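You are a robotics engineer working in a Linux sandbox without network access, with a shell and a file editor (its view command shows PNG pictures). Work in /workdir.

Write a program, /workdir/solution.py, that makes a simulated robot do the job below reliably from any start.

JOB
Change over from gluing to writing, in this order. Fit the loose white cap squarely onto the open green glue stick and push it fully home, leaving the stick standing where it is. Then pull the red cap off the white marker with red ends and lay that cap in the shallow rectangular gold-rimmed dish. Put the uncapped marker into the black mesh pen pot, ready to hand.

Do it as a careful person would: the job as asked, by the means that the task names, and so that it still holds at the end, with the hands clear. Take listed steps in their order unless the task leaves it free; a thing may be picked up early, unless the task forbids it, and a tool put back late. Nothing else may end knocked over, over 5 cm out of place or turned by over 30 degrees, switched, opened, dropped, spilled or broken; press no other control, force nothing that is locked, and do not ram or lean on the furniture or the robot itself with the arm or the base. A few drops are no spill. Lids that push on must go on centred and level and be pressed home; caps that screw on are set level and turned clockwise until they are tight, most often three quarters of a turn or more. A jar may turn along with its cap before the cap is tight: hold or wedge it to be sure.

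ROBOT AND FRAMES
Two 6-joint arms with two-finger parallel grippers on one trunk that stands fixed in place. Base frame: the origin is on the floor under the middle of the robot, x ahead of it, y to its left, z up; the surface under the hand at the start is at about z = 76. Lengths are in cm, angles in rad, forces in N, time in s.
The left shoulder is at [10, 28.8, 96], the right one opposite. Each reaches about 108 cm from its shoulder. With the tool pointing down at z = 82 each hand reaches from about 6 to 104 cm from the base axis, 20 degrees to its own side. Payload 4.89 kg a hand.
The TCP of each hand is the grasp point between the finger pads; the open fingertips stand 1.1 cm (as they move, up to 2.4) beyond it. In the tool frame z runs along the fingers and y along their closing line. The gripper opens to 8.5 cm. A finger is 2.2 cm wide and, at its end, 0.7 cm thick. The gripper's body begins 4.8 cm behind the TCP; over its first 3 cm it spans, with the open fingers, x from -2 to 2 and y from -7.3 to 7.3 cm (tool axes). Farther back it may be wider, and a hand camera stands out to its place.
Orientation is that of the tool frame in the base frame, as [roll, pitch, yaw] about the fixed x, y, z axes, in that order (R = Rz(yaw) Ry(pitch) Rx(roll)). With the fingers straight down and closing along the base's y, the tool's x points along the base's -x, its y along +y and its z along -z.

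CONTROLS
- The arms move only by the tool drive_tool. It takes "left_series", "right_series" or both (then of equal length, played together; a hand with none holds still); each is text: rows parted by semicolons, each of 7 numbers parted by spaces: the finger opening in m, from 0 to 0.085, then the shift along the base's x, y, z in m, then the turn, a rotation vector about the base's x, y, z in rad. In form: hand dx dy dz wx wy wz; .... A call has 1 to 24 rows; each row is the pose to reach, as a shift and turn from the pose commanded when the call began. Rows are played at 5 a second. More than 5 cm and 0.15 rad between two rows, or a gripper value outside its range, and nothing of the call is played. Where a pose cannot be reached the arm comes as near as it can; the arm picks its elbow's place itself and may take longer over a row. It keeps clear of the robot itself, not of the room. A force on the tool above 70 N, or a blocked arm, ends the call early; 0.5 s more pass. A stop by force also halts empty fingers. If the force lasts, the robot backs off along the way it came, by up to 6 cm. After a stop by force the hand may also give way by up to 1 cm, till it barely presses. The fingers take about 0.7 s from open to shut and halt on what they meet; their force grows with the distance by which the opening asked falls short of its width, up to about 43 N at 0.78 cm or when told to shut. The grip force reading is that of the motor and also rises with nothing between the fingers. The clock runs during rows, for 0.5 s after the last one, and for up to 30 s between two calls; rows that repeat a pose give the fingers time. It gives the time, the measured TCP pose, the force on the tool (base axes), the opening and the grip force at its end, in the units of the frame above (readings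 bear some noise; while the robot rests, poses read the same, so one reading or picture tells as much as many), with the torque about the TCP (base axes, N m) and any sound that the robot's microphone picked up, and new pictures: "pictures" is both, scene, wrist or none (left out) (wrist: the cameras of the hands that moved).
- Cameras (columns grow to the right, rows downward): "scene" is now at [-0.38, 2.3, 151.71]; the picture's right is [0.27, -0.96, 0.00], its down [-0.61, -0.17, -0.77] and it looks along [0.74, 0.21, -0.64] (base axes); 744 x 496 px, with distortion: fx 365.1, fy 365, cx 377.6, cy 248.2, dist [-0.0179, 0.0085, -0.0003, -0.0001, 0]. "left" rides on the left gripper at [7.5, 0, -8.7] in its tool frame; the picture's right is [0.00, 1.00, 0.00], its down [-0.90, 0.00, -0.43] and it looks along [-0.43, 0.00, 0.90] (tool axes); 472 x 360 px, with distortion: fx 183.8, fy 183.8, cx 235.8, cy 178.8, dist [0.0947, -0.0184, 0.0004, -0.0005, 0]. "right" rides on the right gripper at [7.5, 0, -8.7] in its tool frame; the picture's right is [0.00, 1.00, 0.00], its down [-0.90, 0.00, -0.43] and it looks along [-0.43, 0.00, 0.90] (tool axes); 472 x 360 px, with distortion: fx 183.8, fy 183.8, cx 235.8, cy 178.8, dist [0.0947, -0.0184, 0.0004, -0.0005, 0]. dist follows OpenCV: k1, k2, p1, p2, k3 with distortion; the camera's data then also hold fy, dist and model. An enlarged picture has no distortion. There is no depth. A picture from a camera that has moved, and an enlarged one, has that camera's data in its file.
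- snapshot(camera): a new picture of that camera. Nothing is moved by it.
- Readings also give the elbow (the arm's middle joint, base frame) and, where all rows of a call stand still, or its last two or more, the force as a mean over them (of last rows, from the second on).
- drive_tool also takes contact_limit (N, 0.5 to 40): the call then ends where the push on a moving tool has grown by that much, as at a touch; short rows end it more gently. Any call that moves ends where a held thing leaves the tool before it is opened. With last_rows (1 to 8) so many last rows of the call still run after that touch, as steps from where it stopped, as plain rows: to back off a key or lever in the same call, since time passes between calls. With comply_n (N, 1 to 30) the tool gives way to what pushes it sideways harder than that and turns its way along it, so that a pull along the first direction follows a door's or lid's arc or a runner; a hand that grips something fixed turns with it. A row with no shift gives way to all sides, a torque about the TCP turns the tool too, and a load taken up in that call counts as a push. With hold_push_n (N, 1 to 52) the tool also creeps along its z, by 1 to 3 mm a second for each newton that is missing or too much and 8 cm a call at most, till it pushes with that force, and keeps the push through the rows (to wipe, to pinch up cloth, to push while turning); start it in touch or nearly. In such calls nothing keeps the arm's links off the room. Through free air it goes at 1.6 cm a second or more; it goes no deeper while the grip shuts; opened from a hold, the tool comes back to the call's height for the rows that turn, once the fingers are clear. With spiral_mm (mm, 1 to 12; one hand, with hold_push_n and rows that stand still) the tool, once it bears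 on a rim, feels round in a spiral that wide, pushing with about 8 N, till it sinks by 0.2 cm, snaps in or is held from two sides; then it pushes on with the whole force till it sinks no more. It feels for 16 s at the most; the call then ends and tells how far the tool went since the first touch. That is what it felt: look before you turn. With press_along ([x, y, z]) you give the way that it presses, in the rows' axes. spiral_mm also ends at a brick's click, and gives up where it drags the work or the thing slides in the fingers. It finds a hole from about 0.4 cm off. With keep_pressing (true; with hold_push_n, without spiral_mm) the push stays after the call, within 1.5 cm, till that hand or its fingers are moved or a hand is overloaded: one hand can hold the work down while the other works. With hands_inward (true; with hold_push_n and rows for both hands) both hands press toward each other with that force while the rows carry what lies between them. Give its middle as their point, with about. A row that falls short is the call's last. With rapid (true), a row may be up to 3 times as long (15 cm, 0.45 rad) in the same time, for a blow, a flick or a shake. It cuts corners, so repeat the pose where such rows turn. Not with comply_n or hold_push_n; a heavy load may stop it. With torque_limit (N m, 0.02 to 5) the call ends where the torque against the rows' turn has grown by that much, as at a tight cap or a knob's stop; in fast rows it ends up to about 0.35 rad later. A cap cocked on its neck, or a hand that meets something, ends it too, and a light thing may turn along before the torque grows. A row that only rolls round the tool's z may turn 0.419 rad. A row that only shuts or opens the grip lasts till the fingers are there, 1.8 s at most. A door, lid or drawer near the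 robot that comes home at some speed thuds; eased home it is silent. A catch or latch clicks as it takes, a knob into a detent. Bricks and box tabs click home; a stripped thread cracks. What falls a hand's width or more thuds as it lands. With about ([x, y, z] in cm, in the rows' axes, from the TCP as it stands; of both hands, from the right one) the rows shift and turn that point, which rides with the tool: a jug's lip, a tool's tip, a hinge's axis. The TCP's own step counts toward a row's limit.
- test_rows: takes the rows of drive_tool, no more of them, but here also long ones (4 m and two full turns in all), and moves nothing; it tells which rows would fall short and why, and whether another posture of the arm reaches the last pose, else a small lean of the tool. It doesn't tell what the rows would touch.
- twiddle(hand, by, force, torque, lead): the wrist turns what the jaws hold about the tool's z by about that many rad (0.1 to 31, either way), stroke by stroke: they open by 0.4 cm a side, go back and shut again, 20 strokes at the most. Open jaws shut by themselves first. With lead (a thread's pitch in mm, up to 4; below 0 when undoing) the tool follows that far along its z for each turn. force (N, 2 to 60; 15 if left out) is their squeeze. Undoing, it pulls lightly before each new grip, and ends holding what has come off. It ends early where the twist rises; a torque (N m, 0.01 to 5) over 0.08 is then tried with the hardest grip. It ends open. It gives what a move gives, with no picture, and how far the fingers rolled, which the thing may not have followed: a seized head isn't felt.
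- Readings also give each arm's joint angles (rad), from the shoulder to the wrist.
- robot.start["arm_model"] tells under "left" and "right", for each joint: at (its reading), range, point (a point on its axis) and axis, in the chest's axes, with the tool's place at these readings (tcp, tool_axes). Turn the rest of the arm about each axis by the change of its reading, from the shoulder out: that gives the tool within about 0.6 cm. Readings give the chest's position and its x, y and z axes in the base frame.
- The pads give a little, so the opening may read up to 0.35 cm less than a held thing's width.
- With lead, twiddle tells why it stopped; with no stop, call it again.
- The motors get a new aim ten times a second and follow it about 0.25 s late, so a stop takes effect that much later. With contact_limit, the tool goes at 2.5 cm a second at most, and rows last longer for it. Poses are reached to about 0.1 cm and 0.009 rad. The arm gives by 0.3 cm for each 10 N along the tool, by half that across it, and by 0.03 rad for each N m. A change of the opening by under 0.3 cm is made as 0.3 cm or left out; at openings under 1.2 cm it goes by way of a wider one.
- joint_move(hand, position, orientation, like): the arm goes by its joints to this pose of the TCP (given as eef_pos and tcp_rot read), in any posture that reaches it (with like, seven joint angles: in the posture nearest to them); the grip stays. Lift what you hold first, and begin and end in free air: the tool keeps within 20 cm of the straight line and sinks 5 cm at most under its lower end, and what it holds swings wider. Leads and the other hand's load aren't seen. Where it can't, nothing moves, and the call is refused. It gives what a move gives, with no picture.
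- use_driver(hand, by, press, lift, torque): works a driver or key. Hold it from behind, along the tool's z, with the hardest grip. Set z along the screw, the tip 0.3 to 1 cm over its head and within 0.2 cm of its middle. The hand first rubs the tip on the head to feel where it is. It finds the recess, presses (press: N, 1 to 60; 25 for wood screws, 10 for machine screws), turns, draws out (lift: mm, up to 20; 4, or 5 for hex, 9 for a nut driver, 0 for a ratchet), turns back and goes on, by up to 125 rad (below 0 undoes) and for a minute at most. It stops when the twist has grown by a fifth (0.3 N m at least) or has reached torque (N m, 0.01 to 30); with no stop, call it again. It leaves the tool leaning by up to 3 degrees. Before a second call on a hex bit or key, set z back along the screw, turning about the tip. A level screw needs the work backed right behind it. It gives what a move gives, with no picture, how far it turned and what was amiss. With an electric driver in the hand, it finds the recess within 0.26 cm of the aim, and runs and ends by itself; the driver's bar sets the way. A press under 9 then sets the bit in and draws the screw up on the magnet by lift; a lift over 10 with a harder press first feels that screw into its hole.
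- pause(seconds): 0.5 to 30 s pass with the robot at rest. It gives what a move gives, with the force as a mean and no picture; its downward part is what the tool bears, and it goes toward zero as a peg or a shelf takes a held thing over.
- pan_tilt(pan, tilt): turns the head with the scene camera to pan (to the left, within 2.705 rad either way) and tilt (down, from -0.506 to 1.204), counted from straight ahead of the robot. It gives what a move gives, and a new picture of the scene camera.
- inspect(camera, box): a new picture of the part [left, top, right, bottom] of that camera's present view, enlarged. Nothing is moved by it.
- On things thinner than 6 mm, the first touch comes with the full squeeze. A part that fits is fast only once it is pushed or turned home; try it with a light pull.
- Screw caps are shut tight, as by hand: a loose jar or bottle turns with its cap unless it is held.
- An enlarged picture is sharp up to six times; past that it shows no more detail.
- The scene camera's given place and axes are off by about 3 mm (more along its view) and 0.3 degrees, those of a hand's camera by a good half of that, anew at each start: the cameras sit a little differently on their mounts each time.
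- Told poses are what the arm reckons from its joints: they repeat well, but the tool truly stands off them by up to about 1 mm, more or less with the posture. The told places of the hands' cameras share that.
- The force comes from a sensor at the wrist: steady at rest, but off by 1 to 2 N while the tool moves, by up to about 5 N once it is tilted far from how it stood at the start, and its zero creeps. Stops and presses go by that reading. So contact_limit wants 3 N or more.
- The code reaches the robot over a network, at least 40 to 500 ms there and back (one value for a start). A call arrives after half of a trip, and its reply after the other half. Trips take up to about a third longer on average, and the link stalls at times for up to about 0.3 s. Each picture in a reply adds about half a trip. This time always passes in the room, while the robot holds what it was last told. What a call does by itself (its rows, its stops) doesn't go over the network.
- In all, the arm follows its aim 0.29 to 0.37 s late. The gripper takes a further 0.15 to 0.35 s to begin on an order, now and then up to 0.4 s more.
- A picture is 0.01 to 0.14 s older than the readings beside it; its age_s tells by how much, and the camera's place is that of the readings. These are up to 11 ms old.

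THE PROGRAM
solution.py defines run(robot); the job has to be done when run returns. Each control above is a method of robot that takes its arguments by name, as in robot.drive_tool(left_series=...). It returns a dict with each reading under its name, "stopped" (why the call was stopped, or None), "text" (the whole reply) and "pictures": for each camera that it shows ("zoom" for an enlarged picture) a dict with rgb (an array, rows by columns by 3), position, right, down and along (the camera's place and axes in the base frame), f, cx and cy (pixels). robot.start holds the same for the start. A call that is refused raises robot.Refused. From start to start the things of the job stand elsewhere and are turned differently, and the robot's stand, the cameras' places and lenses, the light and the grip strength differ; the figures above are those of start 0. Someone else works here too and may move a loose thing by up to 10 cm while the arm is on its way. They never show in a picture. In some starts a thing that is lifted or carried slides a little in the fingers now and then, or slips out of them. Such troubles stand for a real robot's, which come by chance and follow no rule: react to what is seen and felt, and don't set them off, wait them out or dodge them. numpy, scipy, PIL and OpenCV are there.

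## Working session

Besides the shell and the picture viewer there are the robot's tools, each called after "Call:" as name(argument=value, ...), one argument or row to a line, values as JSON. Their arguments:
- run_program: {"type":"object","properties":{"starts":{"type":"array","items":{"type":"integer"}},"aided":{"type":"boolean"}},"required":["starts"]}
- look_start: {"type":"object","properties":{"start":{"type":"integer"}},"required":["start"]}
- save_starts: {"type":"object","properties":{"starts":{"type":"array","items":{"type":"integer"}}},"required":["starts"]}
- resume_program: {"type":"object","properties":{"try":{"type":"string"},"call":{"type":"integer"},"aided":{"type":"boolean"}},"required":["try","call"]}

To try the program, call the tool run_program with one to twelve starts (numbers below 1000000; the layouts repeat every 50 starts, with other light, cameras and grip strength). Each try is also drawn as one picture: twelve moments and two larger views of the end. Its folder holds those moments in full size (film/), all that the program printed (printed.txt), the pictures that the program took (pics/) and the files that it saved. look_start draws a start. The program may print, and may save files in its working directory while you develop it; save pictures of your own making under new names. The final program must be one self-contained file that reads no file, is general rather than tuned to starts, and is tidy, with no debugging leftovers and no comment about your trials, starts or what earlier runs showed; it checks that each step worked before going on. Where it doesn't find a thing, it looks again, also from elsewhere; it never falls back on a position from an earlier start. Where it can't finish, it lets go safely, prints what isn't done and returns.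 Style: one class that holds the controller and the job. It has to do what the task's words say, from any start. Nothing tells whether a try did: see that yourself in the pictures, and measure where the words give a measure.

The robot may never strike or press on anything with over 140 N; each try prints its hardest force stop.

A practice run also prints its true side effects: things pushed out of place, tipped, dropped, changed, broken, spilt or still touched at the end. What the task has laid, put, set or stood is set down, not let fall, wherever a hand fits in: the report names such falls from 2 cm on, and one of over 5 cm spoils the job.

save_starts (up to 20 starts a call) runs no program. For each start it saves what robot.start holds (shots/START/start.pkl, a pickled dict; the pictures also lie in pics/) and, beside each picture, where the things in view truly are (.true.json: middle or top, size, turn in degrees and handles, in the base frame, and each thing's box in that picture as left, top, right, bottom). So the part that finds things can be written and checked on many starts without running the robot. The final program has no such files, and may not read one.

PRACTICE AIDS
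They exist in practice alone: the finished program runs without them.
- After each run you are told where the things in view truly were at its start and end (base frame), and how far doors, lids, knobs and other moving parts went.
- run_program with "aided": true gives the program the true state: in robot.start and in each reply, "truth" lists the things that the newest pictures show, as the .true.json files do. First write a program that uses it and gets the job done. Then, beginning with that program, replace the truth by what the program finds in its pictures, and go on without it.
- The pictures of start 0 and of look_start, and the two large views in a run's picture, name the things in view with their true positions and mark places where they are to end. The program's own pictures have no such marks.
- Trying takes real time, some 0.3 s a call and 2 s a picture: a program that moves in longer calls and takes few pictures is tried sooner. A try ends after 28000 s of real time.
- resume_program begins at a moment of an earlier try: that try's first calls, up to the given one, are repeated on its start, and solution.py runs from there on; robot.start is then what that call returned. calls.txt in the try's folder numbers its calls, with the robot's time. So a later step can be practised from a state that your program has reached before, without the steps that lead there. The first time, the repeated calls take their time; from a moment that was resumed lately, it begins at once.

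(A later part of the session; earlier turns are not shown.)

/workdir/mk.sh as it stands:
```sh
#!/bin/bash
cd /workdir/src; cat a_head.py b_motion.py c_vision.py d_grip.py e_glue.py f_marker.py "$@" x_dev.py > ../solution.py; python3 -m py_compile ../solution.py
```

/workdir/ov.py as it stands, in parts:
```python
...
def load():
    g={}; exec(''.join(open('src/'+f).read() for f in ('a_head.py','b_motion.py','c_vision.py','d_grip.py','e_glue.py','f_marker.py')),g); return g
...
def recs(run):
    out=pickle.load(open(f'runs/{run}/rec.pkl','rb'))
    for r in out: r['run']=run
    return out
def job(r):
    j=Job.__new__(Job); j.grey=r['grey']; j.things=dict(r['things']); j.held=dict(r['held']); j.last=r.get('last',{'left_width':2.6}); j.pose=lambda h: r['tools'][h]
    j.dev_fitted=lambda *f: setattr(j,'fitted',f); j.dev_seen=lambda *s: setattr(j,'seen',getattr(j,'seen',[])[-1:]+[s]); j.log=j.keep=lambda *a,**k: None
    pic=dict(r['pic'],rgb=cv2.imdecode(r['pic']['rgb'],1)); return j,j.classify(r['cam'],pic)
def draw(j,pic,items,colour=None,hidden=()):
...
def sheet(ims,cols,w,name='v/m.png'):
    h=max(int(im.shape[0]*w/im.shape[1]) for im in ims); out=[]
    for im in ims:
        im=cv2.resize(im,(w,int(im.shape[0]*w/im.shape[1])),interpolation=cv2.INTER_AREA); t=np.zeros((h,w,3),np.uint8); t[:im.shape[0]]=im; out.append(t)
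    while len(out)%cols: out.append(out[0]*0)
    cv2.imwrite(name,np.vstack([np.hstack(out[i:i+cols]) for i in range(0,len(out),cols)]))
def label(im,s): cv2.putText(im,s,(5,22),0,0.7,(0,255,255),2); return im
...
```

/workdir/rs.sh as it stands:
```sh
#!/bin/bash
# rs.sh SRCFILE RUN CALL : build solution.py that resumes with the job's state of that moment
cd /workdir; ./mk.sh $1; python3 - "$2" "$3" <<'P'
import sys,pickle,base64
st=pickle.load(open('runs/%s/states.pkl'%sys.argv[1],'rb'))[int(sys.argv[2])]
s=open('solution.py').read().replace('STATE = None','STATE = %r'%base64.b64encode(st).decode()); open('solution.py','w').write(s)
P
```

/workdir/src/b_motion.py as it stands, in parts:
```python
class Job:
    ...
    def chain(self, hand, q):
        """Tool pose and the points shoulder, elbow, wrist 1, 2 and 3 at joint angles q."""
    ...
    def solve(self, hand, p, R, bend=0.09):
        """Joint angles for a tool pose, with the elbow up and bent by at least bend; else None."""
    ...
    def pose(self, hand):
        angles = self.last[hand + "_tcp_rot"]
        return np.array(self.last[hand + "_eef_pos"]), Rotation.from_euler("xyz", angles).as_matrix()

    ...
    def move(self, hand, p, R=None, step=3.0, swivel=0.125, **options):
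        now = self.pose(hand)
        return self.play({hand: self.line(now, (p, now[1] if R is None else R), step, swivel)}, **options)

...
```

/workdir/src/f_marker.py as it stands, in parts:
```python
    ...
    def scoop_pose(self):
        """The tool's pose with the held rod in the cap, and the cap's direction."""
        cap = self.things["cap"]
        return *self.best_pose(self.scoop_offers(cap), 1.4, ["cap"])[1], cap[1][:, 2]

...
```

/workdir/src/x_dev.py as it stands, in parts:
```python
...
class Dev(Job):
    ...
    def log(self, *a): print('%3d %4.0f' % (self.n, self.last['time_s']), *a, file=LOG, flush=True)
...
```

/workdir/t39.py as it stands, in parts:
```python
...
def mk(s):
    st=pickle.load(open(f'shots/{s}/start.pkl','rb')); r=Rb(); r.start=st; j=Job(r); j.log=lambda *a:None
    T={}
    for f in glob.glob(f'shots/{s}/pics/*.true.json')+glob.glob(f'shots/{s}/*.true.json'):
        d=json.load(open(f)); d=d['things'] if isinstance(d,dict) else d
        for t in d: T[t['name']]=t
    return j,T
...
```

Call:
run_program(
  starts=[50,51,53,54,55,60,89,83,87,77,111,176],
  aided=true,
)

```text
start 50: the program ran to its end; ended at 222 s after 113 calls; force stops 0; side effects: none; picture: runs/054_start50/film.png
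truly, at the start (base frame, cm): glue stick middle [52.3, 33.2, 80.1], turned -137.0 degrees; red marker middle [60.1, 9.1, 76.8], turned 0.0 degrees; gold-rimmed dish middle [115.8, 0.7, 77.1], turned -90.0 degrees; pen pot middle [73.7, -23.0, 80.9], turned 25.0 degrees; glue stick cap middle [62.0, 27.0, 77.3], turned -90.0 degrees; red marker cap middle [60.2, 14.4, 76.8], turned 0.0 degrees
truly, at the end (base frame, cm): glue stick middle [52.3, 33.2, 80.1], turned -137.0 degrees; red marker middle [72.4, -22.1, 82.2], turned 27.0 degrees; gold-rimmed dish middle [115.8, 0.7, 77.1], turned -90.0 degrees; pen pot middle [73.7, -23.0, 80.9], turned 25.0 degrees
truly, parts that move: swing-out ruler turns from 0 (shut) to 90 (open) degrees: 0 at the start, 0 to 0 on the way, 0 at the end; trimmer rail turns from 0 (shut) to 100 (open) degrees: -0 at the start, -0 to -0 on the way, -0 at the end; tape runner cover turns from 0 (shut) to 105 (open) degrees: -0 at the start, -0 to -0 on the way, -0 at the end; width stop slides from 0 (shut) to 90 (open) mm: 0 at the start, 0 to 0 on the way, 0 at the end
Done.

start 51: the program ran to its end; ended at 221 s after 119 calls; force stops 0; side effects: none; picture: runs/054_start51/film.png
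truly, at the start (base frame, cm): glue stick middle [58.6, 26.3, 80.1], turned -136.0 degrees; red marker middle [70.1, 9.1, 76.8], turned 0.0 degrees; gold-rimmed dish middle [125.8, 0.7, 77.1], turned -90.0 degrees; pen pot middle [71.3, -43.6, 80.9], turned 38.0 degrees; glue stick cap middle [72.0, 27.0, 77.3], turned -90.0 degrees; red marker cap middle [70.2, 14.4, 76.8], turned 0.0 degrees
truly, at the end (base frame, cm): glue stick middle [58.7, 26.3, 80.1], turned -137.0 degrees; red marker middle [70.8, -42.9, 81.9], turned -32.0 degrees; gold-rimmed dish middle [125.8, 0.7, 77.1], turned -90.0 degrees; pen pot middle [71.3, -43.6, 80.9], turned 38.0 degrees
truly, parts that move: swing-out ruler turns from 0 (shut) to 90 (open) degrees: 0 at the start, 0 to 0 on the way, 0 at the end; trimmer rail turns from 0 (shut) to 100 (open) degrees: -0 at the start, -0 to -0 on the way, -0 at the end; width stop slides from 0 (shut) to 90 (open) mm: 0 at the start, 0 to 0 on the way, 0 at the end; blue ink pad lid turns from 0 (shut) to 150 (open) degrees: -0 at the start, -0 to -0 on the way, -0 at the end
Done.

start 53: the program ran to its end; ended at 228 s after 105 calls; force stops 0; side effects: none; picture: runs/054_start53/film.png
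truly, at the start (base frame, cm): glue stick middle [56.9, 37.8, 80.1], turned -134.0 degrees; red marker middle [60.1, 9.1, 76.8], turned 0.0 degrees; gold-rimmed dish middle [115.8, 0.7, 77.1], turned -90.0 degrees; pen pot middle [53.9, -17.9, 80.9], turned 68.0 degrees; glue stick cap middle [62.0, 27.0, 77.3], turned -90.0 degrees; red marker cap middle [60.2, 14.4, 76.8], turned 0.0 degrees; gold button middle [82.8, -8.9, 76.8], turned -56.0 degrees; gold button middle [83.6, -7.0, 77.4], turned 97.0 degrees; gold button middle [83.5, -8.0, 77.1], turned 63.0 degrees; gold button middle [83.9, -6.0, 77.1], turned 46.0 degrees; gold button middle [83.5, -4.9, 76.8], turned -90.0 degrees; gold button middle [86.2, -6.5, 77.1], turned 80.0 degrees; clear charm box middle [86.5, -7.9, 77.6], turned -102.0 degrees; gold button middle [86.6, -7.7, 76.8], turned 12.0 degrees; gold button middle [87.0, -5.7, 76.8], turned -5.0 degrees
truly, at the end (base frame, cm): glue stick middle [57.0, 37.8, 80.1], turned -134.0 degrees; red marker middle [55.2, -16.9, 82.2], turned -123.0 degrees; gold-rimmed dish middle [115.8, 0.7, 77.1], turned -90.0 degrees; pen pot middle [53.9, -17.9, 80.9], turned 68.0 degrees; glue stick cap middle [57.0, 37.8, 84.0], turned -75.0 degrees
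truly, parts that move: swing-out ruler turns from 0 (shut) to 90 (open) degrees: 0 at the start, 0 to 0 on the way, 0 at the end; trimmer rail turns from 0 (shut) to 100 (open) degrees: -0 at the start, -0 to -0 on the way, -0 at the end; tape runner cover turns from 0 (shut) to 105 (open) degrees: -0 at the start, -0 to -0 on the way, -0 at the end; width stop slides from 0 (shut) to 90 (open) mm: 0 at the start, 0 to 0 on the way, 0 at the end
Done.

start 54: the program ran to its end; ended at 244 s after 110 calls; force stops 0; side effects: none; picture: runs/054_start54/film.png
truly, at the start (base frame, cm): glue stick middle [64.0, 25.2, 80.1], turned 47.0 degrees; red marker middle [65.1, 14.1, 76.8], turned 0.0 degrees; gold-rimmed dish middle [120.8, 5.7, 77.1], turned -90.0 degrees; pen pot middle [71.5, -35.4, 80.9], turned 127.0 degrees; glue stick cap middle [67.0, 32.0, 77.3], turned -90.0 degrees
truly, at the end (base frame, cm): glue stick middle [64.1, 25.2, 80.1], turned 48.0 degrees; red marker middle [71.5, -35.7, 81.5], turned -23.0 degrees; gold-rimmed dish middle [120.8, 5.7, 77.1], turned -90.0 degrees; pen pot middle [71.5, -35.4, 80.9], turned 127.0 degrees
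truly, parts that move: swing-out ruler turns from 0 (shut) to 90 (open) degrees: 0 at the start, 0 to 0 on the way, 0 at the end; trimmer rail turns from 0 (shut) to 100 (open) degrees: -0 at the start, -0 to -0 on the way, -0 at the end; width stop slides from 0 (shut) to 90 (open) mm: 0 at the start, 0 to 0 on the way, 0 at the end; blue ink pad lid turns from 0 (shut) to 150 (open) degrees: -0 at the start, -0 to -0 on the way, -0 at the end
Done.

start 55: the program ran to its end; ended at 203 s after 105 calls; force stops 0; side effects: none; picture: runs/054_start55/film.png
truly, at the start (base frame, cm): glue stick middle [45.3, 34.3, 80.1], turned -155.0 degrees; red marker middle [60.1, 14.1, 76.8], turned 0.0 degrees; gold-rimmed dish middle [118.9, 4.0, 77.1], turned 91.0 degrees; pen pot middle [56.5, -22.0, 80.9], turned -151.0 degrees; glue stick cap middle [62.0, 32.0, 77.3], turned -90.0 degrees; red marker cap middle [60.2, 19.4, 76.8], turned 0.0 degrees
truly, at the end (base frame, cm): glue stick middle [45.4, 34.3, 80.1], turned -155.0 degrees; red marker middle [57.9, -21.2, 82.1], turned -122.0 degrees; gold-rimmed dish middle [118.9, 4.0, 77.1], turned 91.0 degrees; pen pot middle [56.5, -22.0, 80.9], turned -151.0 degrees; glue stick cap middle [45.4, 34.3, 84.0], turned -92.0 degrees
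truly, parts that move: swing-out ruler turns from 0 (shut) to 90 (open) degrees: 0 at the start, 0 to 0 on the way, 0 at the end; trimmer rail turns from 0 (shut) to 100 (open) degrees: -0 at the start, -0 to -0 on the way, -0 at the end; tape runner cover turns from 0 (shut) to 105 (open) degrees: -0 at the start, -0 to -0 on the way, -0 at the end; width stop slides from 0 (shut) to 90 (open) mm: 0 at the start, 0 to 0 on the way, 0 at the end; blue ink pad lid turns from 0 (shut) to 150 (open) degrees: -0 at the start, -0 to -0 on the way, -0 at the end
Done.

start 60: the program ran to its end; ended at 314 s after 133 calls; force stops 0; side effects: none; picture: runs/054_start60/film.png
truly, at the start (base frame, cm): glue stick middle [60.8, 14.4, 80.1], turned -145.0 degrees; red marker middle [70.1, 9.1, 76.8], turned 0.0 degrees; gold-rimmed dish middle [125.8, 0.7, 77.1], turned -90.0 degrees; pen pot middle [84.3, -32.5, 80.9], turned 147.0 degrees; glue stick cap middle [72.0, 27.0, 77.3], turned -90.0 degrees; red marker cap middle [70.2, 14.4, 76.8], turned 0.0 degrees
truly, at the end (base frame, cm): glue stick middle [60.8, 14.4, 80.1], turned -146.0 degrees; red marker middle [84.0, -32.4, 82.5], turned -56.0 degrees; gold-rimmed dish middle [125.8, 0.7, 77.1], turned -90.0 degrees; pen pot middle [84.3, -32.5, 80.9], turned 147.0 degrees
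truly, parts that move: swing-out ruler turns from 0 (shut) to 90 (open) degrees: 0 at the start, 0 to 0 on the way, 0 at the end; trimmer rail turns from 0 (shut) to 100 (open) degrees: -0 at the start, -0 to -0 on the way, -0 at the end; tape runner cover turns from 0 (shut) to 105 (open) degrees: -0 at the start, -0 to -0 on the way, -0 at the end; width stop slides from 0 (shut) to 90 (open) mm: 0 at the start, 0 to 0 on the way, 0 at the end
Trouble: there is no room for a hand
Done.

start 89: the program ran to its end; ended at 272 s after 123 calls; force stops 0; side effects: none; picture: runs/054_start89/film.png
truly, at the start (base frame, cm): glue stick middle [76.2, 1.5, 80.1], turned -111.0 degrees; red marker middle [70.1, 9.1, 76.8], turned 0.0 degrees; gold-rimmed dish middle [125.8, 0.7, 77.1], turned -90.0 degrees; pen pot middle [64.7, -12.8, 80.9], turned 29.0 degrees; glue stick cap middle [72.0, 27.0, 77.3], turned -90.0 degrees; red marker cap middle [70.2, 14.4, 76.8], turned 0.0 degrees
truly, at the end (base frame, cm): glue stick middle [76.3, 1.5, 80.1], turned -114.0 degrees; red marker middle [63.2, -12.8, 82.1], turned 153.0 degrees; gold-rimmed dish middle [125.8, 0.7, 77.1], turned -90.0 degrees; pen pot middle [64.7, -12.8, 80.9], turned 29.0 degrees
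truly, parts that move: swing-out ruler turns from 0 (shut) to 90 (open) degrees: 0 at the start, 0 to 0 on the way, 0 at the end; trimmer rail turns from 0 (shut) to 100 (open) degrees: -0 at the start, -0 to -0 on the way, -0 at the end; width stop slides from 0 (shut) to 90 (open) mm: 0 at the start, 0 to 0 on the way, 0 at the end
Done.

start 83: the program ran to its end; ended at 353 s after 152 calls; force stops 0; side effects: none; picture: runs/054_start83/film.png
truly, at the start (base frame, cm): glue stick middle [61.0, 5.9, 80.1], turned -73.0 degrees; red marker middle [70.1, 4.1, 76.8], turned 0.0 degrees; gold-rimmed dish middle [125.8, -4.3, 77.1], turned -90.0 degrees; pen pot middle [69.3, -32.1, 80.9], turned -5.0 degrees; glue stick cap middle [72.0, 22.0, 77.3], turned -90.0 degrees; red marker cap middle [70.2, 9.4, 76.8], turned 0.0 degrees
truly, at the end (base frame, cm): glue stick middle [61.3, 5.9, 80.1], turned -73.0 degrees; red marker middle [69.3, -32.0, 81.5], turned -165.0 degrees; gold-rimmed dish middle [127.0, -3.9, 77.1], turned -84.0 degrees; pen pot middle [69.3, -32.1, 80.9], turned -5.0 degrees
truly, parts that move: swing-out ruler turns from 0 (shut) to 90 (open) degrees: 0 at the start, 0 to 0 on the way, 0 at the end; trimmer rail turns from 0 (shut) to 100 (open) degrees: -0 at the start, -0 to -0 on the way, -0 at the end; tape runner cover turns from 0 (shut) to 105 (open) degrees: -0 at the start, -0 to -0 on the way, -0 at the end; width stop slides from 0 (shut) to 90 (open) mm: 0 at the start, 0 to 0 on the way, 0 at the end
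Done.

start 87: the program ran to its end; ended at 222 s after 107 calls; force stops 0; side effects: none; picture: runs/054_start87/film.png
truly, at the start (base frame, cm): glue stick middle [65.3, 20.5, 80.1], turned -14.0 degrees; red marker middle [70.1, 4.1, 76.8], turned 0.0 degrees; gold-rimmed dish middle [125.8, -4.3, 77.1], turned -90.0 degrees; pen pot middle [66.7, -14.4, 80.9], turned 134.0 degrees; red marker cap middle [70.2, 9.4, 76.8], turned 0.0 degrees; glue stick cap middle [72.0, 22.0, 77.3], turned -90.0 degrees
truly, at the end (base frame, cm): glue stick middle [65.4, 20.5, 80.1], turned -14.0 degrees; red marker middle [66.9, -14.4, 81.5], turned -143.0 degrees; gold-rimmed dish middle [125.8, -4.3, 77.1], turned -90.0 degrees; pen pot middle [66.7, -14.4, 80.9], turned 134.0 degrees
truly, parts that move: swing-out ruler turns from 0 (shut) to 90 (open) degrees: 0 at the start, 0 to 0 on the way, 0 at the end; trimmer rail turns from 0 (shut) to 100 (open) degrees: -0 at the start, -0 to -0 on the way, -0 at the end; tape runner cover turns from 0 (shut) to 105 (open) degrees: -0 at the start, -0 to -0 on the way, -0 at the end; width stop slides from 0 (shut) to 90 (open) mm: 0 at the start, 0 to 0 on the way, 0 at the end
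Done.

start 77: the program ran to its end; ended at 254 s after 109 calls; force stops 0; side effects: none; picture: runs/054_start77/film.png
truly, at the start (base frame, cm): glue stick middle [67.5, 21.5, 80.1], turned -2.0 degrees; red marker middle [65.1, 9.1, 76.8], turned 0.0 degrees; gold-rimmed dish middle [120.8, 0.7, 77.1], turned -90.0 degrees; pen pot middle [68.4, -32.1, 80.9], turned -81.0 degrees; glue stick cap middle [67.0, 27.0, 77.3], turned -90.0 degrees; red marker cap middle [65.2, 14.4, 76.8], turned 0.0 degrees
truly, at the end (base frame, cm): glue stick middle [67.6, 21.5, 80.1], turned -3.0 degrees; red marker middle [68.4, -32.3, 81.5], turned -24.0 degrees; gold-rimmed dish middle [120.8, 0.7, 77.1], turned -90.0 degrees; pen pot middle [68.4, -32.1, 80.9], turned -81.0 degrees
truly, parts that move: swing-out ruler turns from 0 (shut) to 90 (open) degrees: 0 at the start, 0 to 0 on the way, -0 at the end; trimmer rail turns from 0 (shut) to 100 (open) degrees: -0 at the start, -0 to -0 on the way, -0 at the end; tape runner cover turns from 0 (shut) to 105 (open) degrees: -0 at the start, -0 to -0 on the way, -0 at the end; width stop slides from 0 (shut) to 90 (open) mm: 0 at the start, 0 to 0 on the way, 0 at the end
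Done.

start 111: the program ran to its end; ended at 1115 s after 539 calls; force stops 0; side effects: none; picture: runs/054_start111/film.png
truly, at the start (base frame, cm): glue stick middle [74.7, 22.6, 80.1], turned 98.0 degrees; red marker middle [70.1, 9.1, 76.8], turned 0.0 degrees; gold-rimmed dish middle [130.4, -4.9, 77.1], turned -88.0 degrees; pen pot middle [82.4, -26.3, 80.9], turned 125.0 degrees; glue stick cap middle [72.0, 27.0, 77.3], turned -90.0 degrees; red marker cap middle [70.2, 14.4, 76.8], turned 0.0 degrees
truly, at the end (base frame, cm): glue stick middle [74.8, 22.6, 80.1], turned 97.0 degrees; red marker middle [57.9, 7.8, 76.7], turned -29.0 degrees; gold-rimmed dish middle [130.4, -4.9, 77.1], turned -88.0 degrees; pen pot middle [82.4, -26.3, 80.9], turned 125.0 degrees
truly, parts that move: swing-out ruler turns from 0 (shut) to 90 (open) degrees: 0 at the start, 0 to 0 on the way, 0 at the end; trimmer rail turns from 0 (shut) to 100 (open) degrees: -0 at the start, -0 to -0 on the way, -0 at the end; width stop slides from 0 (shut) to 90 (open) mm: 0 at the start, 0 to 0 on the way, 0 at the end; blue ink pad lid turns from 0 (shut) to 150 (open) degrees: -0 at the start, -0 to -0 on the way, -0 at the end
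Trouble: the right arm falls short
Trouble: the right arm falls short
Trouble: the right arm falls short
Trouble: the right arm falls short
Trouble: the right arm falls short
Trouble: the right arm falls short
Trouble: the right arm falls short
Trouble: the right arm falls short
Trouble: the right arm falls short
Trouble: the right arm falls short
Not done: lay the marker's red cap in the dish; put the uncapped marker into the pen pot

start 176: the program ran to its end; ended at 730 s after 387 calls; force stops 0; side effects: none; picture: runs/054_start176/film.png
truly, at the start (base frame, cm): glue stick middle [66.0, 9.7, 80.1], turned -79.0 degrees; red marker middle [70.1, 9.1, 76.8], turned 0.0 degrees; gold-rimmed dish middle [130.2, 1.9, 77.1], turned 91.0 degrees; pen pot middle [58.8, -25.2, 80.9], turned 169.0 degrees
truly, at the end (base frame, cm): glue stick middle [66.0, 9.7, 80.1], turned -78.0 degrees; red marker middle [59.8, -24.1, 82.1], turned -102.0 degrees; gold-rimmed dish middle [131.4, 1.6, 77.1], turned 85.0 degrees; pen pot middle [58.8, -25.2, 80.9], turned 169.0 degrees
truly, parts that move: swing-out ruler turns from 0 (shut) to 90 (open) degrees: 0 at the start, 0 to 0 on the way, 0 at the end; trimmer rail turns from 0 (shut) to 100 (open) degrees: -0 at the start, -0 to -0 on the way, -0 at the end; tape runner cover turns from 0 (shut) to 105 (open) degrees: -0 at the start, -0 to -0 on the way, -0 at the end; width stop slides from 0 (shut) to 90 (open) mm: 0 at the start, 0 to 0 on the way, 0 at the end; blue ink pad lid turns from 0 (shut) to 150 (open) degrees: -0 at the start, -0 to -0 on the way, -0 at the end
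Trouble: the marker slipped out of the fingers
Trouble: the fingers did not get the pencil
Trouble: the pencil slipped out of the fingers
Trouble: the fingers did not get the bare marker
Done.
```

```bash
cd /workdir && ./sm.sh 054 | cut -c1-700; grep -B8 -m1 "TROUBLE" runs/054_start111/log.txt | cut -c1-170;  grep -B8 -A3 -m1 "TROUBLE" runs/054_start60/log.txt | cut -c1-170
```

```text
== 054_start111: == 054_start176: == 054_start50: 23 touch 0.04; 26 short 0.95 False; 33 dish scene q 0.47 s 29 REJ e11.4; left 1.8 0.35; gap 1.14; lane 15/3.5; stri (3.4 3.3 77.40) 90; 84 hold bare m0.45 q1.0 e0.2; q 0.83; 91 inset 3.31; 94 hold bare m0.70 q1.0 e0.1; 101 pot floor -0.29; in pot 0.0266
== 054_start51: 23 touch 0.07; 26 short 0.91 False; left 0.6 0.35; gap 1.14; lane 11/2.1; stri (1.9 2.6 78.20) 117; q 0.79; 92 glide room 0.5; push (2.9 3.1 77.40) 90; q 0.82; 100 inset 2.77; 107 pot floor -0.30; in pot 0.0264
== 054_start53: 23 touch 0.09; 26 short 0.94 False; right 1.8 0.35; gap 1.14; lane 15/3.5; stri; q 0.84; 88 inset 2.59; 90 hold bare m0.35 q1.0 e0.1; 94 pot floor -0.31; in pot 0.0249
== 054_start54: 22 touch 0.03; 25 short 0.77 False; left 1.8 0.35; gap 1.14; lane 15/3.5; stri (3.8 3.3 77.40) 90; q 0.82; 91 inset 3.29; 98 pot floor -0.32; in pot 0.0255
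== 054_start55: 23 touch 0.13; 26 short 0.96 False; right 1.8 0.35; gap 1.07; lane 15/3.5; stri (2.7 3.0 77.40) 90; q 0.79; 88 inset 2.57; 94 pot floor -0.44; in pot 0.0257
== 054_start60: 23 touch 0.06; 26 short 0.99 False; left 0.6 0.35; gap 1.14; lane 11/2.0; stri (2.1 2.5 78.10) 115; q 0.80; push (2.7 2.7 77.40) 90; 93 glide room 0.6; q 0.84; 100 inset 2.60; 103 hold bare m0.55 q1.0 e0.0; 104 TROUBLE there is no room for a hand; 123 pot floor -0.18; in pot 0.0156
== 054_start77: 22 touch 0.03; 25 short 1.04 False; left 1.8 0.35; gap 1.07; lane 15/3.5; stri (2.5 2.9 77.40) 90; q 0.85; 90 inset 2.53; 97 pot floor -0.45; in pot 0.0265
== 054_start83: 23 touch -0.04; 26 short 1.11 False; 43 dish left q 0.73 s 159 e0.6; right 0.6 0.45; gap 1.07; 79 dish right q 0.64 s 133 e0.5; lane 16/1.4; stri; 88 dish right q 0.61 s 149 e0.5; q 0.85; push (2.1 2.4 78.20) 119; q 0.87; push (2.2 2.4 78.20) 119; q 0.86; 113 hold bare m0.75 q1.0 e0.2; push (2.2 2.4 78.20) 119; 115 slope 22.335469976864356 22.38965843253709; q 0.87; 123 hold bare m0.00 q0.9 e0.4; push (2.2 2.4 78.20) 119; 125 slope 22.146660409383 22.389678328753313; q 0.88; 132 inset 1.46; 134 hold bare m0.80 q1.0 e0.2; 141 pot floor -0.58; in pot 0.0274
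== 054_start87: 9 pot scene q 0.32 s 1 REJ e53.7; 12 lid scene q 0.03 s -7 REJ e0.0; 24 touch 0.05; 27 short 1.03 False; right 0.6 0.35; gap 1.14; lane 12/2.7; stri; q 0.68; 90 inset 2.63; 96 pot floor -0.49; in pot 0.0275
== 054_start89: 23 touch 0.13; 26 short 1.00 False; 34 dish scene q 0.47 s 9 REJ e13.2; 35 dish scene q 0.56 s 29 REJ e15.4; 36 dish scene q 0.51 s -20 REJ e28.0; left 0.6 0.35; gap 1.06; lane 11/1.8; stri (1.8 3.0 78.20) 118; q 0.78; 97 glide room 0.6; push (3.3 3.4 77.40) 90; 98 glide room 0.6; q 0.84; 105 inset 2.98; 111 pot floor -0.22; in pot 0.0270
135  280 take left pencil w 0.72 F 43.5 [ 0.06 -0.   -0.02] tilt 3
137  282 hold left pencil moved 0.00 q 0.50 (0.00 0.10) [-8.51  0.    2.09] ang 90.1 err [0.05 0.   0.02] tilt 4
137  282 meeting [56. -6. 93.] [ 0.7   0.72 -0.  ]
139  286 hold left pencil moved 0.00 q 0.97 (-0.10 0.05) [-8.51  0.    2.09] ang 90.1 err [-0.06  0.01 -0.06] tilt 4
143  297 take right pencil w 0.76 F 43.6 [-0.06  0.02 -0.04] tilt 5
144  297 hold right pencil moved 0.00 q 1.00 (0.10 0.15) [0.   0.   1.27] ang 25.8 err [-0.06  0.02 -0.04] tilt 5
150  309 hold right pencil moved 0.00 q 1.00 (0.05 0.15) [0.   0.   1.27] ang 25.8 err [-0.    0.09 -0.05] tilt 12
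151  311 short 6.84 True
151  311 TROUBLE the right arm falls short
 94  226 after nib (-1.4 1.6 81.87) cap (2.7 2.7 77.40) 90 -113.0 mk 105 
 96  228 measure dish left q 0.61 s 159 z [0. 0. 1.]  [0.11 0.23 0.  ] tilt 0
 99  232 measure dish left q 0.64 s 151 z [0. 0. 1.]  [0.04 0.24 0.  ] tilt 0
100  232 cap q 0.84 s 148 [ 0.9  -0.42 -0.08] notruth
100  232 lip [121.1    6.86  77.05] 0.9244550418661941
100  232 inset 2.60 [122.79   6.08  77.38]
103  245 hold left bare marker moved 0.55 q 1.00 (0.00 -0.55) [ 0.38 -0.    1.8 ] ang 16.1 err [ 0.04 -0.02 -0.01] tilt 150
104  245 measure pot left q 0.46 s 68 z [0. 0. 1.]  [-0.15  0.04  0.  ] tilt 0
104  245 TROUBLE there is no room for a hand
106  248 hold left bare marker moved 0.00 q 1.00 (0.00 0.00) [ 0.38 -0.    1.8 ] ang 16.1 err [ 0.05 -0.01 -0.03] tilt 150
106  248 meeting [56.  6. 93.] [ 0.7  -0.72 -0.  ]
109  257 hold left bare marker moved 0.00 q 0.97 (0.05 -0.05) [ 0.38 -0.    1.8 ] ang 16.1 err [-0.04  0.07 -0.11] tilt 89
Traceback (most recent call last):
  File "<stdin>", line 16, in <module>
IndexError: list index out of range
Traceback (most recent call last):
  File "<stdin>", line 16, in <module>
IndexError: list index out of range
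```

```bash
cd /workdir && sed -n '/^ 7[5-9]/,$p' runs/054_start83/log.txt | cut -c1-175 | head -64; cat > src/t_ex.py <<'P'

    def run(self):
        hand = "right"
        p, R, ahead = self.scoop_pose()
        print(p, self.pose(hand)[0], np.round(self.solve(hand, p, R), 2), np.round(self.chain(hand, self.solve(hand, p, R))[2]))
        print([l for l in self.move(hand, p - 6 * ahead + 1.5 * Z, R, step=1.5, may_stop=True)["text"].splitlines() if "reach" in l or "right_j" in l], self.pose(hand)[0])
P
./rs.sh t_ex.py 054_start111 150
```

```text
 77  170 hold right bare marker moved 0.00 q 1.00 (-0.15 0.15) [ 0.34 -0.    1.83] ang 25.7 err [0.13 0.13 0.06] tilt 90
 78  170 nose 1.60
 79  170 measure dish right q 0.64 s 133 z [0. 0. 1.]  [0.52 0.46 0.  ] tilt 0
 79  170 lane 16.0 1.41259765625 [120.7   -9.52  78.  ] [ 5.62  0.   12.83]
 81  175 measure dish right q 0.63 s 148 z [0. 0. 1.]  [0.46 0.39 0.  ] tilt 0
 82  178 over nib (2.0 3.0 80.44) cap (2.0 3.0 79.80) 123 -111.0 mk 106 
 83  183 stripped nib (-1.0 2.3 81.01) cap None mk 106 
 85  185 hold right bare marker moved 0.00 q 1.00 (-0.15 -0.10) [ 0.34 -0.    1.83] ang 25.7 err [0.1  0.15 0.17] tilt 108
 86  185 nose 0.50
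 88  188 measure dish right q 0.61 s 149 z [0. 0. 1.]  [0.51 0.46 0.  ] tilt 0
 91  192 measure dish right q 0.63 s 149 z [0. 0. 1.]  [0.45 0.32 0.  ] tilt 0
 92  192 cap q 0.85 s 244 [ 0.8   0.33 -0.5 ] notruth
 92  192 lip [120.28  -9.86  78.96] -0.35347297494749785
 93  192 hold right bare marker moved 0.00 q 1.00 (-0.15 -0.15) [ 0.34 -0.    1.83] ang 25.7 err [0.12 0.11 0.18] tilt 108
 94  203 before nib (-0.7 2.1 79.45) cap None mk 110 
 95  208 pushed nib (0.6 2.6 78.36) cap (2.1 2.4 78.20) 119 -130.0 mk 108 
 96  213 after nib (-2.2 2.0 81.93) cap None mk 108 
 98  215 measure dish right q 0.65 s 147 z [0. 0. 1.]  [0.5  0.49 0.  ] tilt 0
101  219 measure dish right q 0.66 s 150 z [0. 0. 1.]  [0.38 0.38 0.  ] tilt 0
102  219 cap q 0.87 s 254 [ 0.77  0.4  -0.5 ] notruth
102  219 lip [122.16 -10.03  78.9 ] -0.20491109267244667
103  219 hold right bare marker moved 0.00 q 1.00 (-0.15 -0.10) [ 0.34 -0.    1.83] ang 25.7 err [0.08 0.14 0.24] tilt 108
104  233 before nib (0.1 1.4 79.24) cap (2.2 2.4 78.20) 119 -130.0 mk 110 
105  237 pushed nib (0.7 2.3 78.19) cap (2.2 2.4 78.20) 119 -130.0 mk 110 
106  241 after nib (-2.2 1.9 81.88) cap None mk 111 
108  243 measure dish right q 0.64 s 147 z [0. 0. 1.]  [0.49 0.47 0.  ] tilt 0
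111  247 measure dish right q 0.66 s 154 z [0. 0. 1.]  [0.39 0.33 0.  ] tilt 0
112  247 cap q 0.86 s 252 [ 0.77  0.4  -0.5 ] notruth
112  247 lip [122.15 -10.04  78.88] -0.22480899312878577
113  247 hold right bare marker moved 0.75 q 1.00 (-0.10 -0.75) [ 0.39 -0.    1.97] ang 19.4 err [ 0.22  0.16 -0.03] tilt 113
114  260 before nib (-0.0 1.4 79.51) cap (2.2 2.4 78.20) 119 -130.0 mk 115 
115  264 pushed nib (0.5 2.1 78.39) cap (2.2 2.4 78.20) 119 -130.0 mk 115 
115  264 slope 22.335469976864356 22.38965843253709
116  268 after nib (-2.1 1.8 81.92) cap None mk 116 
118  271 measure dish right q 0.65 s 147 z [0. 0. 1.]  [0.44 0.49 0.  ] tilt 0
121  275 measure dish right q 0.65 s 154 z [0. 0. 1.]  [0.42 0.33 0.  ] tilt 0
122  275 cap q 0.87 s 253 [ 0.77  0.4  -0.5 ] notruth
122  275 lip [122.08 -10.05  78.97] -0.3310982441769008
123  275 hold right bare marker moved 0.00 q 0.95 (-0.05 -0.30) [ 0.39 -0.    1.97] ang 19.4 err [0.36 0.18 0.19] tilt 115
124  286 before nib (-0.1 1.4 79.16) cap (2.2 2.4 78.20) 119 -130.0 mk 117 
125  291 pushed nib (0.5 2.1 78.01) cap (2.2 2.4 78.20) 119 -130.0 mk 117 
125  291 slope 22.146660409383 22.389678328753313
126  295 after nib (-2.1 2.0 81.93) cap None mk 118 
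128  297 measure dish right q 0.65 s 146 z [0. 0. 1.]  [0.47 0.48 0.  ] tilt 0
131  301 measure dish right q 0.65 s 154 z [0. 0. 1.]  [0.39 0.34 0.  ] tilt 0
132  301 cap q 0.88 s 254 [ 0.77  0.4  -0.5 ] notruth
132  301 lip [122.14 -10.03  78.89] -0.2290472716007832
132  301 inset 1.46 [123.76  -9.19  78.4 ]
134  314 hold right bare marker moved 0.80 q 1.00 (-0.20 -0.80) [0.51 0.   2.23] ang 12.5 err [-0.07  0.08 -0.24] tilt 168
135  314 measure pot right q 0.62 s 80 z [0. 0. 1.]  [0.27 0.15 0.  ] tilt 0
137  317 hold right bare marker moved 0.00 q 0.97 (0.00 -0.05) [0.51 0.   2.23] ang 12.5 err [ 0.06  0.06 -0.31] tilt 172
138  317 measure pot right q 0.65 s 78 z [0. 0. 1.]  [0.27 0.15 0.  ] tilt 0
141  329     stopped in row 14 (right hand): the force on the tool changed by as much as was asked; the
141  329 pot floor -0.58 [-0.22  0.14 -0.97]
142  329 measure pot right q 0.31 s 74 z [0. 0. 1.]  [0.22 0.13 0.  ] tilt 0
147  342 measure pot right q 0.12 s 83 z [0. 0. 1.]  [-0.07 -0.08  0.  ] tilt 0
148  342 in pot 0.0274
152  352 cpu 48
```

Call:
resume_program(
  try="054_start111",
  call=150,
)

```text
start 111: the program ran to its end; ended at 311 s after 1 calls; force stops 0; side effects: pencil was pushed out of place; pencil is still touched; picture: runs/055_start111/film.png
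truly, at the start (base frame, cm): glue stick middle [74.7, 22.6, 80.1], turned 98.0 degrees; red marker middle [70.1, 9.1, 76.8], turned 0.0 degrees; gold-rimmed dish middle [130.4, -4.9, 77.1], turned -88.0 degrees; pen pot middle [82.4, -26.3, 80.9], turned 125.0 degrees; glue stick cap middle [72.0, 27.0, 77.3], turned -90.0 degrees; red marker cap middle [70.2, 14.4, 76.8], turned 0.0 degrees
truly, at the end (base frame, cm): glue stick middle [74.8, 22.6, 80.1], turned 97.0 degrees; red marker middle [57.9, 7.8, 76.7], turned -29.0 degrees; gold-rimmed dish middle [130.4, -4.9, 77.1], turned -88.0 degrees; pen pot middle [82.4, -26.3, 80.9], turned 125.0 degrees; pencil middle [54.2, -19.7, 86.5], turned 43.0 degrees; red marker cap middle [63.7, -10.7, 76.8], turned 133.0 degrees
truly, parts that move: swing-out ruler turns from 0 (shut) to 90 (open) degrees: 0 at the start, 0 to 0 on the way, 0 at the end; trimmer rail turns from 0 (shut) to 100 (open) degrees: -0 at the start, -0 to -0 on the way, -0 at the end; width stop slides from 0 (shut) to 90 (open) mm: 0 at the start, 0 to 0 on the way, 0 at the end; blue ink pad lid turns from 0 (shut) to 150 (open) degrees: -0 at the start, -0 to -0 on the way, -0 at the end
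[ 51.59 -21.94  80.53] [ 47.22 -26.06  92.51] [-0.21  0.73  2.59  3.96  0.86  2.42] [[  6. -41.  96.]
 [ 34. -47. 128.]
 [ 27. -46.  89.]
 [ 30. -33.  89.]
 [ 38. -35.  95.]]
['right_joint angles: [-0.412, 0.204, 0.0, 2.777, 3.464, 0.75, 2.192]', "right hand out of reach, approached as far as the arm can: row 4 (row 4: the arm would meet the robot's body; short by 1.0 cm and 0.0 rad)"] [ 47.24 -26.07  88.94]
```

```bash
cd /workdir && python3 - <<'P'
from ov import *
ims=[]
for r in recs('054_start83'):
    if r['tag']=='pair' and r['n'] in (92,102) or r['tag']=='nose' or (r['tag']=='measure' and r['n'] in(88,98)):
        j,pic=job(r); ims.append(label(draw(j,pic,[('dish',r['things']['dish'])] if r['tag']=='measure' else []),'%d'%r['n']))
sheet(ims,4,480)
from t39 import mk
import glob
j,T=mk(0); el=[]
for f in glob.glob('runs/04[1-9]*/rec.pkl')+glob.glob('runs/05[014]*/rec.pkl'):
    for r in pickle.load(open(f,'rb')):
        for h,(p,R) in r['tools'].items():
            q=j.solve(h,p,R,0.01)
            if q is not None: el.append((round(float(q[2]),2),round(float(q[4]),2),f[5:17],r['tag']))
print(sorted(set(el),reverse=True)[:40])
P
```

```text
[(2.75, 0.75, '054_start111', 'hold'), (2.75, 0.74, '054_start111', 'hold'), (2.74, 0.75, '054_start111', 'hold'), (2.71, 1.14, '050_start61/', 'measure'), (2.71, 1.14, '050_start61/', 'hold'), (2.7, 1.15, '050_start61/', 'measure'), (2.7, 1.15, '050_start61/', 'hold'), (2.68, 1.16, '051_start161', 'hold'), (2.67, 1.14, '050_start61/', 'measure'), (2.67, 1.14, '050_start61/', 'hold'), (2.66, 1.12, '050_start61/', 'measure'), (2.66, 1.12, '050_start61/', 'hold'), (2.65, 1.32, '051_start111', 'hold'), (2.65, 1.18, '051_start161', 'measure'), (2.63, 1.31, '051_start111', 'measure'), (2.63, 1.18, '051_start126', 'hold'), (2.63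, 1.18, '050_start61/', 'thread'), (2.63, 1.14, '050_start61/', 'measure'), (2.63, 1.14, '050_start61/', 'hold'), (2.6, 1.23, '050_start61/', 'measure'), (2.6, 1.23, '050_start61/', 'hold'), (2.6, 1.15, '050_start61/', 'thread'), (2.59, 1.39, '051_start176', 'hold'), (2.59, 1.28, '050_start61/', 'measure'), (2.59, 1.28, '050_start61/', 'hold'), (2.59, 1.16, '051_start161', 'thread'), (2.59, 1.14, '050_start26/', 'measure'), (2.59, 1.14, '050_start26/', 'hold'), (2.58, 1.3, '051_start111', 'thread'), (2.57, 1.39, '051_start176', 'measure'), (2.57, 1.37, '049_start11/', 'measure'), (2.57, 1.37, '049_start11/', 'hold'), (2.57, 1.18, '051_start126', 'measure'), (2.57, 1.16, '050_start61/', 'measure'), (2.57, 1.16, '050_start61/', 'hold'), (2.57, 1.15, '050_start76/', 'measure'), (2.57, 1.15, '050_start76/', 'hold'), (2.57, 1.14, '050_start76/', 'measure'), (2.57, 1.14, '050_start76/', 'hold'), (2.56, 1.24, '054_start176', 'hold')]
```

View /workdir/v/m.png

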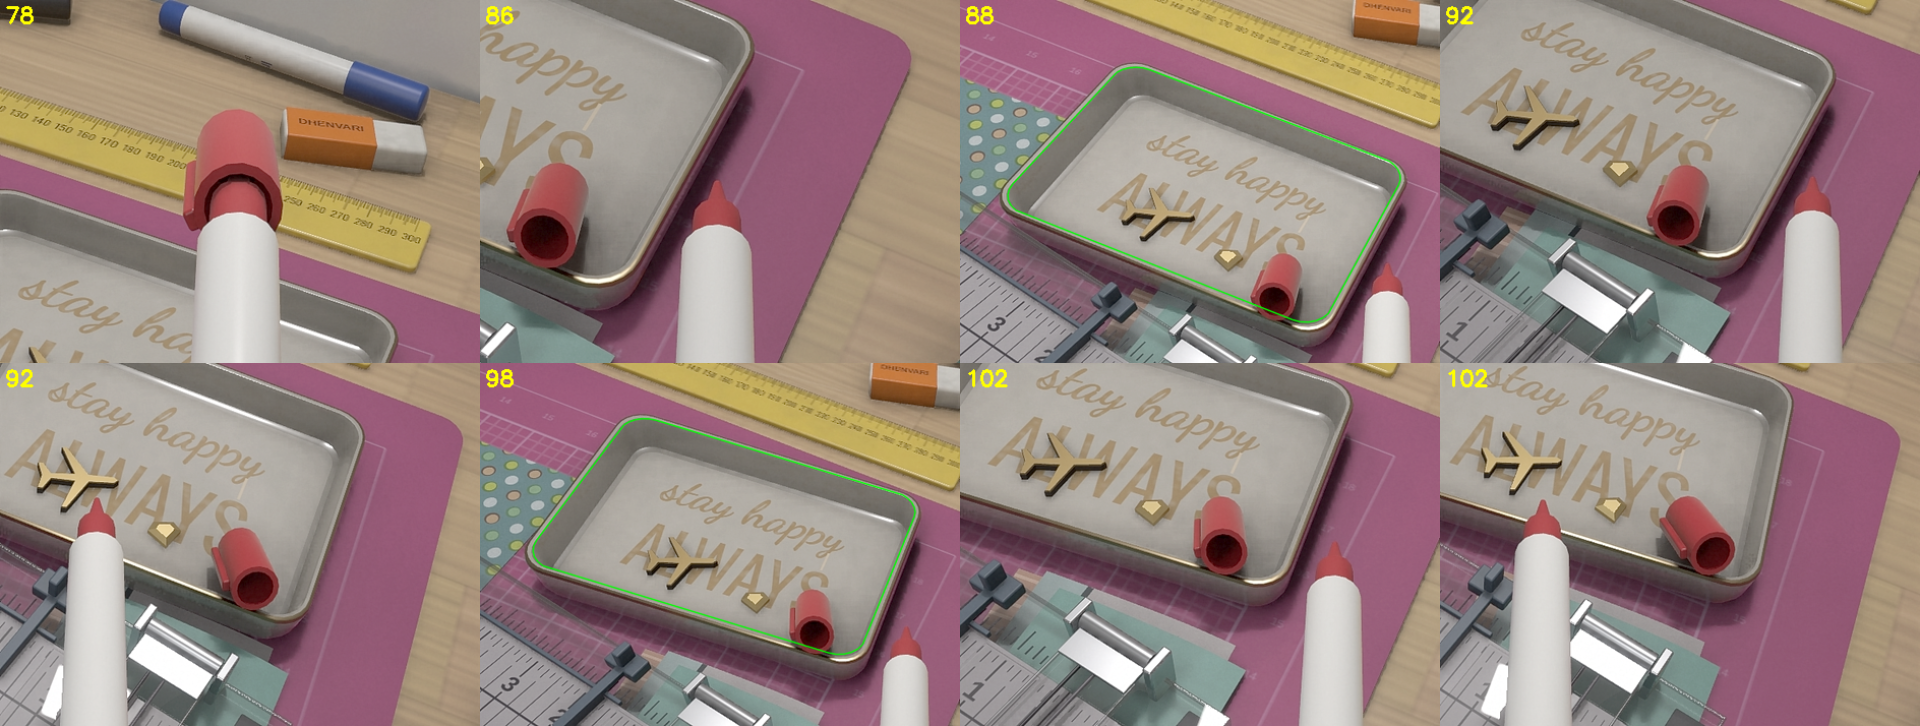

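```bash
cd /workdir && python3 - <<'P'
import glob,re
for f in sorted(glob.glob('runs/0[345][0-9]_*/log.txt')):
    if f[5:8]<'036': continue
    L=open(f).read().splitlines(); out=[]
    for l in L:
        t=l[9:]
        if t.startswith('lane'): out.append('lane %s/%.1f'%(t.split()[1],float(t.split()[2])))
        if t.startswith('lip'): 
            m=re.search(r'\[(.*?)\] (\S+)',t); out.append('lip %s %.2f'%(m.group(1).split()[2],float(m.group(2))))
        if t.startswith(('before','pushed nib')): out.append(t[:4]+t.split('nib')[1].split(' mk')[0].replace('cap None','').rstrip())
    if any(o.startswith('push') for o in out): print(f[5:17],'; '.join(out)[:330])
P
```

```text
037_start1/l lane 11.0/2.2; lip 78.4 0.38; befo (-0.5 1.9 78.87) cap (2.0 2.7 78.10) 115 -145.0; push (0.5 2.2 78.27) cap (2.5 2.4 78.10) 115 -151.0; lip 78.43 1.90
038_start10/ lane 11.0/1.8; lip 78.67 -0.16; befo (-0.6 2.0 79.03) cap (1.9 2.6 78.10) 117 -146.0; push (1.8 2.9 78.34) cap (3.4 3.0 77.60) 99 -109.0; lip 77.02 1.49
038_start6/l lane 14.999999999999998/3.5; lip 77.9 -1.45; befo (-14.5 -9.1 78.01) cap (-11.6 -8.9 78.30) 91 -105.0; push (-12.3 -8.5 78.31) cap (-11.6 -8.7 78.40) 107 -139.0; lip 78.69 -1.96; befo (-14.2 -8.6 78.90) cap (-11.4 -8.6 78.40) 112 -151.0; push (-11.4 -8.0 78.20) cap (-10.4 -8.2 78.20) 134 173.0; lip 79.01 -4.11; befo (-12.8 -7.1 
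038_start7/l lane 14.999999999999998/3.5; lane 14.999999999999998/3.5; lip 78.66 -6.96; lane 19.0/3.5; lip 78.59 -5.67; lip 78.66 -6.87; befo (-7.3 4.1 78.93) cap (-6.0 2.0 78.50) 90 159.0; push (-6.0 1.8 78.37) cap (-5.3 1.5 78.50) 90 163.0; lip 78.66 -6.19; befo (-6.4 3.8 78.87) cap (-5.3 1.5 78.50) 90 163.0; push (-5.3 1.3 78.10) cap (-5.
039_start12/ lane 13.0/1.6; lip 79.23 -0.52; befo (-1.2 1.3 79.87) cap (1.2 2.1 78.40) 128 -144.0; push (1.6 2.2 78.17) cap (2.9 2.3 77.70) 99 150.0; lip 77.82 0.47; befo (-0.3 1.3 77.99) cap (2.6 1.9 77.50) 90 105.0; push (1.4 1.7 78.08) cap (3.1 2.1 77.50) 90 108.0; lip 76.97 1.13
039_start13/ lane 17.0/1.7; lip 78.95 -0.24; befo (-1.0 1.9 79.51); push (1.7 2.3 78.28) cap (2.7 2.2 77.90) 106 -143.0; lip 78.46 0.40; befo (-0.3 1.4 78.75); push (1.9 1.9 78.17) cap (3.4 2.5 77.40) 90 -81.0; lip 76.82 1.62
039_start14/ lane 14.0/3.2; lip 78.63 0.00; befo (-0.9 1.8 79.06) cap (1.8 2.3 78.20) 119 -145.0; push (1.7 2.4 78.28) cap (3.1 2.4 77.80) 102 -111.0; lip 77.73 0.64
041_start17/ lane 11.0/2.2; lip 78.65 0.10; befo (-0.8 1.6 79.12) cap (1.7 2.5 78.20) 120 -148.0; push (1.6 2.7 78.33) cap (3.1 2.8 77.70) 101 -110.0; lip 76.97 1.16
041_start19/ lane 11.0/1.9; lip 78.89 -0.15; befo (-0.8 2.1 79.42) cap (1.6 2.7 78.30) 122 -149.0; push (1.8 3.0 78.28) cap (2.9 3.2 77.70) 101 -116.0; lip 77.29 1.07
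041_start20/ lane 14.999999999999998/1.7; lip 78.55 0.38; befo (0.0 1.7 79.03) cap (2.4 2.7 78.10) 113 -109.0; push (2.0 2.5 78.27) cap (3.8 3.0 77.40) 90 -70.0; lip 77.05 1.90
041_start22/ lane 11.0/1.0; lip 78.89 -0.31; befo (-0.4 1.5 79.34); push (1.6 2.0 78.28) cap (2.7 2.4 77.70) 100 -118.0; lip 78.08 0.31; befo (0.1 1.3 78.26); push (2.1 1.6 78.09) cap (2.6 2.0 77.50) 90 107.0; lip 77.81 0.52; befo (0.3 1.1 78.23); push (2.2 1.7 78.44) cap (2.6 2.0 77.50) 90 107.0; lip 77.99 0.46; befo (0.2 1.3 77.96); push (
042_start28/ lane 13.0/1.9; lip 78.52 0.13; befo (-0.9 1.5 79.02) cap (1.7 2.4 78.20) 118 -137.0; push (1.4 2.3 78.18) cap (3.2 2.7 77.50) 90 107.0; lip 76.8 1.62
042_start30/ lane 11.0/2.0; lip 78.86 -0.14; befo (-1.1 1.9 79.48) cap (1.5 2.4 78.30) 124 -140.0; push (1.7 2.7 78.16) cap (2.8 2.8 77.40) 90 -100.0; lip 77.06 0.99
042_start33/ lane 16.0/1.5; lip 78.97 -0.39; befo (-0.7 1.5 79.40); push (1.9 2.5 78.23) cap (2.8 2.7 77.80) 102 -128.0; lip 77.19 0.57
042_start34/ lane 11.0/1.9; lip 78.59 0.21; befo (-0.5 1.5 78.99) cap (2.0 2.5 78.10) 116 -146.0; push (2.0 2.5 78.36) cap (3.4 2.9 77.70) 99 -118.0; lip 76.99 1.49
049_start11/ lane 14.999999999999998/1.8; lip 78.92 -0.28; befo (-0.7 1.8 79.43); push (2.0 2.6 78.20); lip 77.36 0.52
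050_start26/ lane 11.0/2.5; lip 78.68 -0.02; befo (-0.7 1.5 79.07); push (1.8 2.4 78.32); lip 76.98 2.05
050_start61/ lane 14.0/1.6; lip 78.96 -0.44; befo (-0.6 1.8 79.46); push (2.0 2.7 78.31); lip 76.96 1.54
050_start76/ lane 11.0/2.5; lip 78.62 0.13; befo (-0.8 1.4 79.00); push (1.8 2.0 78.28); lip 78.68 0.19; befo (-0.7 1.3 78.91); push (1.9 2.0 78.16); lip 76.94 1.88
051_start111 lane 14.999999999999998/2.1; lip 78.49 0.25; befo (-0.5 2.0 78.88); push (1.9 2.6 78.69) cap (2.4 2.7 78.30) 122 -133.0; lip 78.37 0.38; befo (-0.3 2.0 78.65); push (1.7 2.6 78.11); lip 76.91 1.19
051_start126 lane 11.0/2.2; lip 78.78 -0.12; befo (-0.9 2.4 79.17); push (1.9 3.5 78.26); lip 78.59 0.29; befo (-0.4 2.8 78.82); push (2.1 3.5 78.17); lip 77.14 1.57
051_start161 lane 14.999999999999998/1.9; lip 78.61 0.06; befo (-0.5 1.4 79.08); push (1.9 2.2 78.13); lip 78.77 -0.17; befo (-0.6 1.2 79.05); push (2.2 2.2 78.81) cap (2.6 2.4 78.40) 126 -139.0; lip 78.95 -0.34; befo (-0.8 0.8 79.61); push (2.2 1.8 78.39) cap (2.3 2.0 78.20) 120 -145.0; lip 78.91 -0.32; befo (-0.9 0.9 79.15); push (2.3 1.5 
054_start176 lane 11.0/2.6; lip 78.59 0.32; befo (-0.6 1.9 79.22); push (1.8 2.9 78.12); lip 78.53 0.35; befo (-0.6 2.3 78.72); push (0.6 2.8 78.15); lip 78.54 0.38; befo (0.1 1.6 79.14); push (1.3 2.3 78.50); lip 76.72 1.48
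054_start51/ lane 11.0/2.1; lip 78.59 0.17; befo (-0.6 1.7 78.94) cap (1.9 2.6 78.20) 117 -145.0; push (1.8 2.4 78.25) cap (2.9 3.1 77.40) 90 -103.0; lip 77.05 0.99
054_start60/ lane 11.0/2.0; lip 78.5 0.32; befo (-0.6 1.4 78.98) cap (2.1 2.5 78.10) 115 -144.0; push (1.8 2.2 78.40) cap (2.7 2.7 77.40) 90 -113.0; lip 77.05 0.92
054_start83/ lane 16.0/1.4; lip 78.96 -0.35; befo (-0.7 2.1 79.45); push (0.6 2.6 78.36) cap (2.1 2.4 78.20) 119 -130.0; lip 78.9 -0.20; befo (0.1 1.4 79.24) cap (2.2 2.4 78.20) 119 -130.0; push (0.7 2.3 78.19) cap (2.2 2.4 78.20) 119 -130.0; lip 78.88 -0.22; befo (-0.0 1.4 79.51) cap (2.2 2.4 78.20) 119 -130.0; push (0.5 2.1 78.39) cap (2.2
054_start89/ lane 11.0/1.8; lip 78.71 -0.02; befo (-0.7 2.5 79.19) cap (1.8 3.0 78.20) 118 -146.0; push (1.7 3.1 78.24) cap (3.3 3.4 77.40) 90 -104.0; lip 77.11 1.20
```

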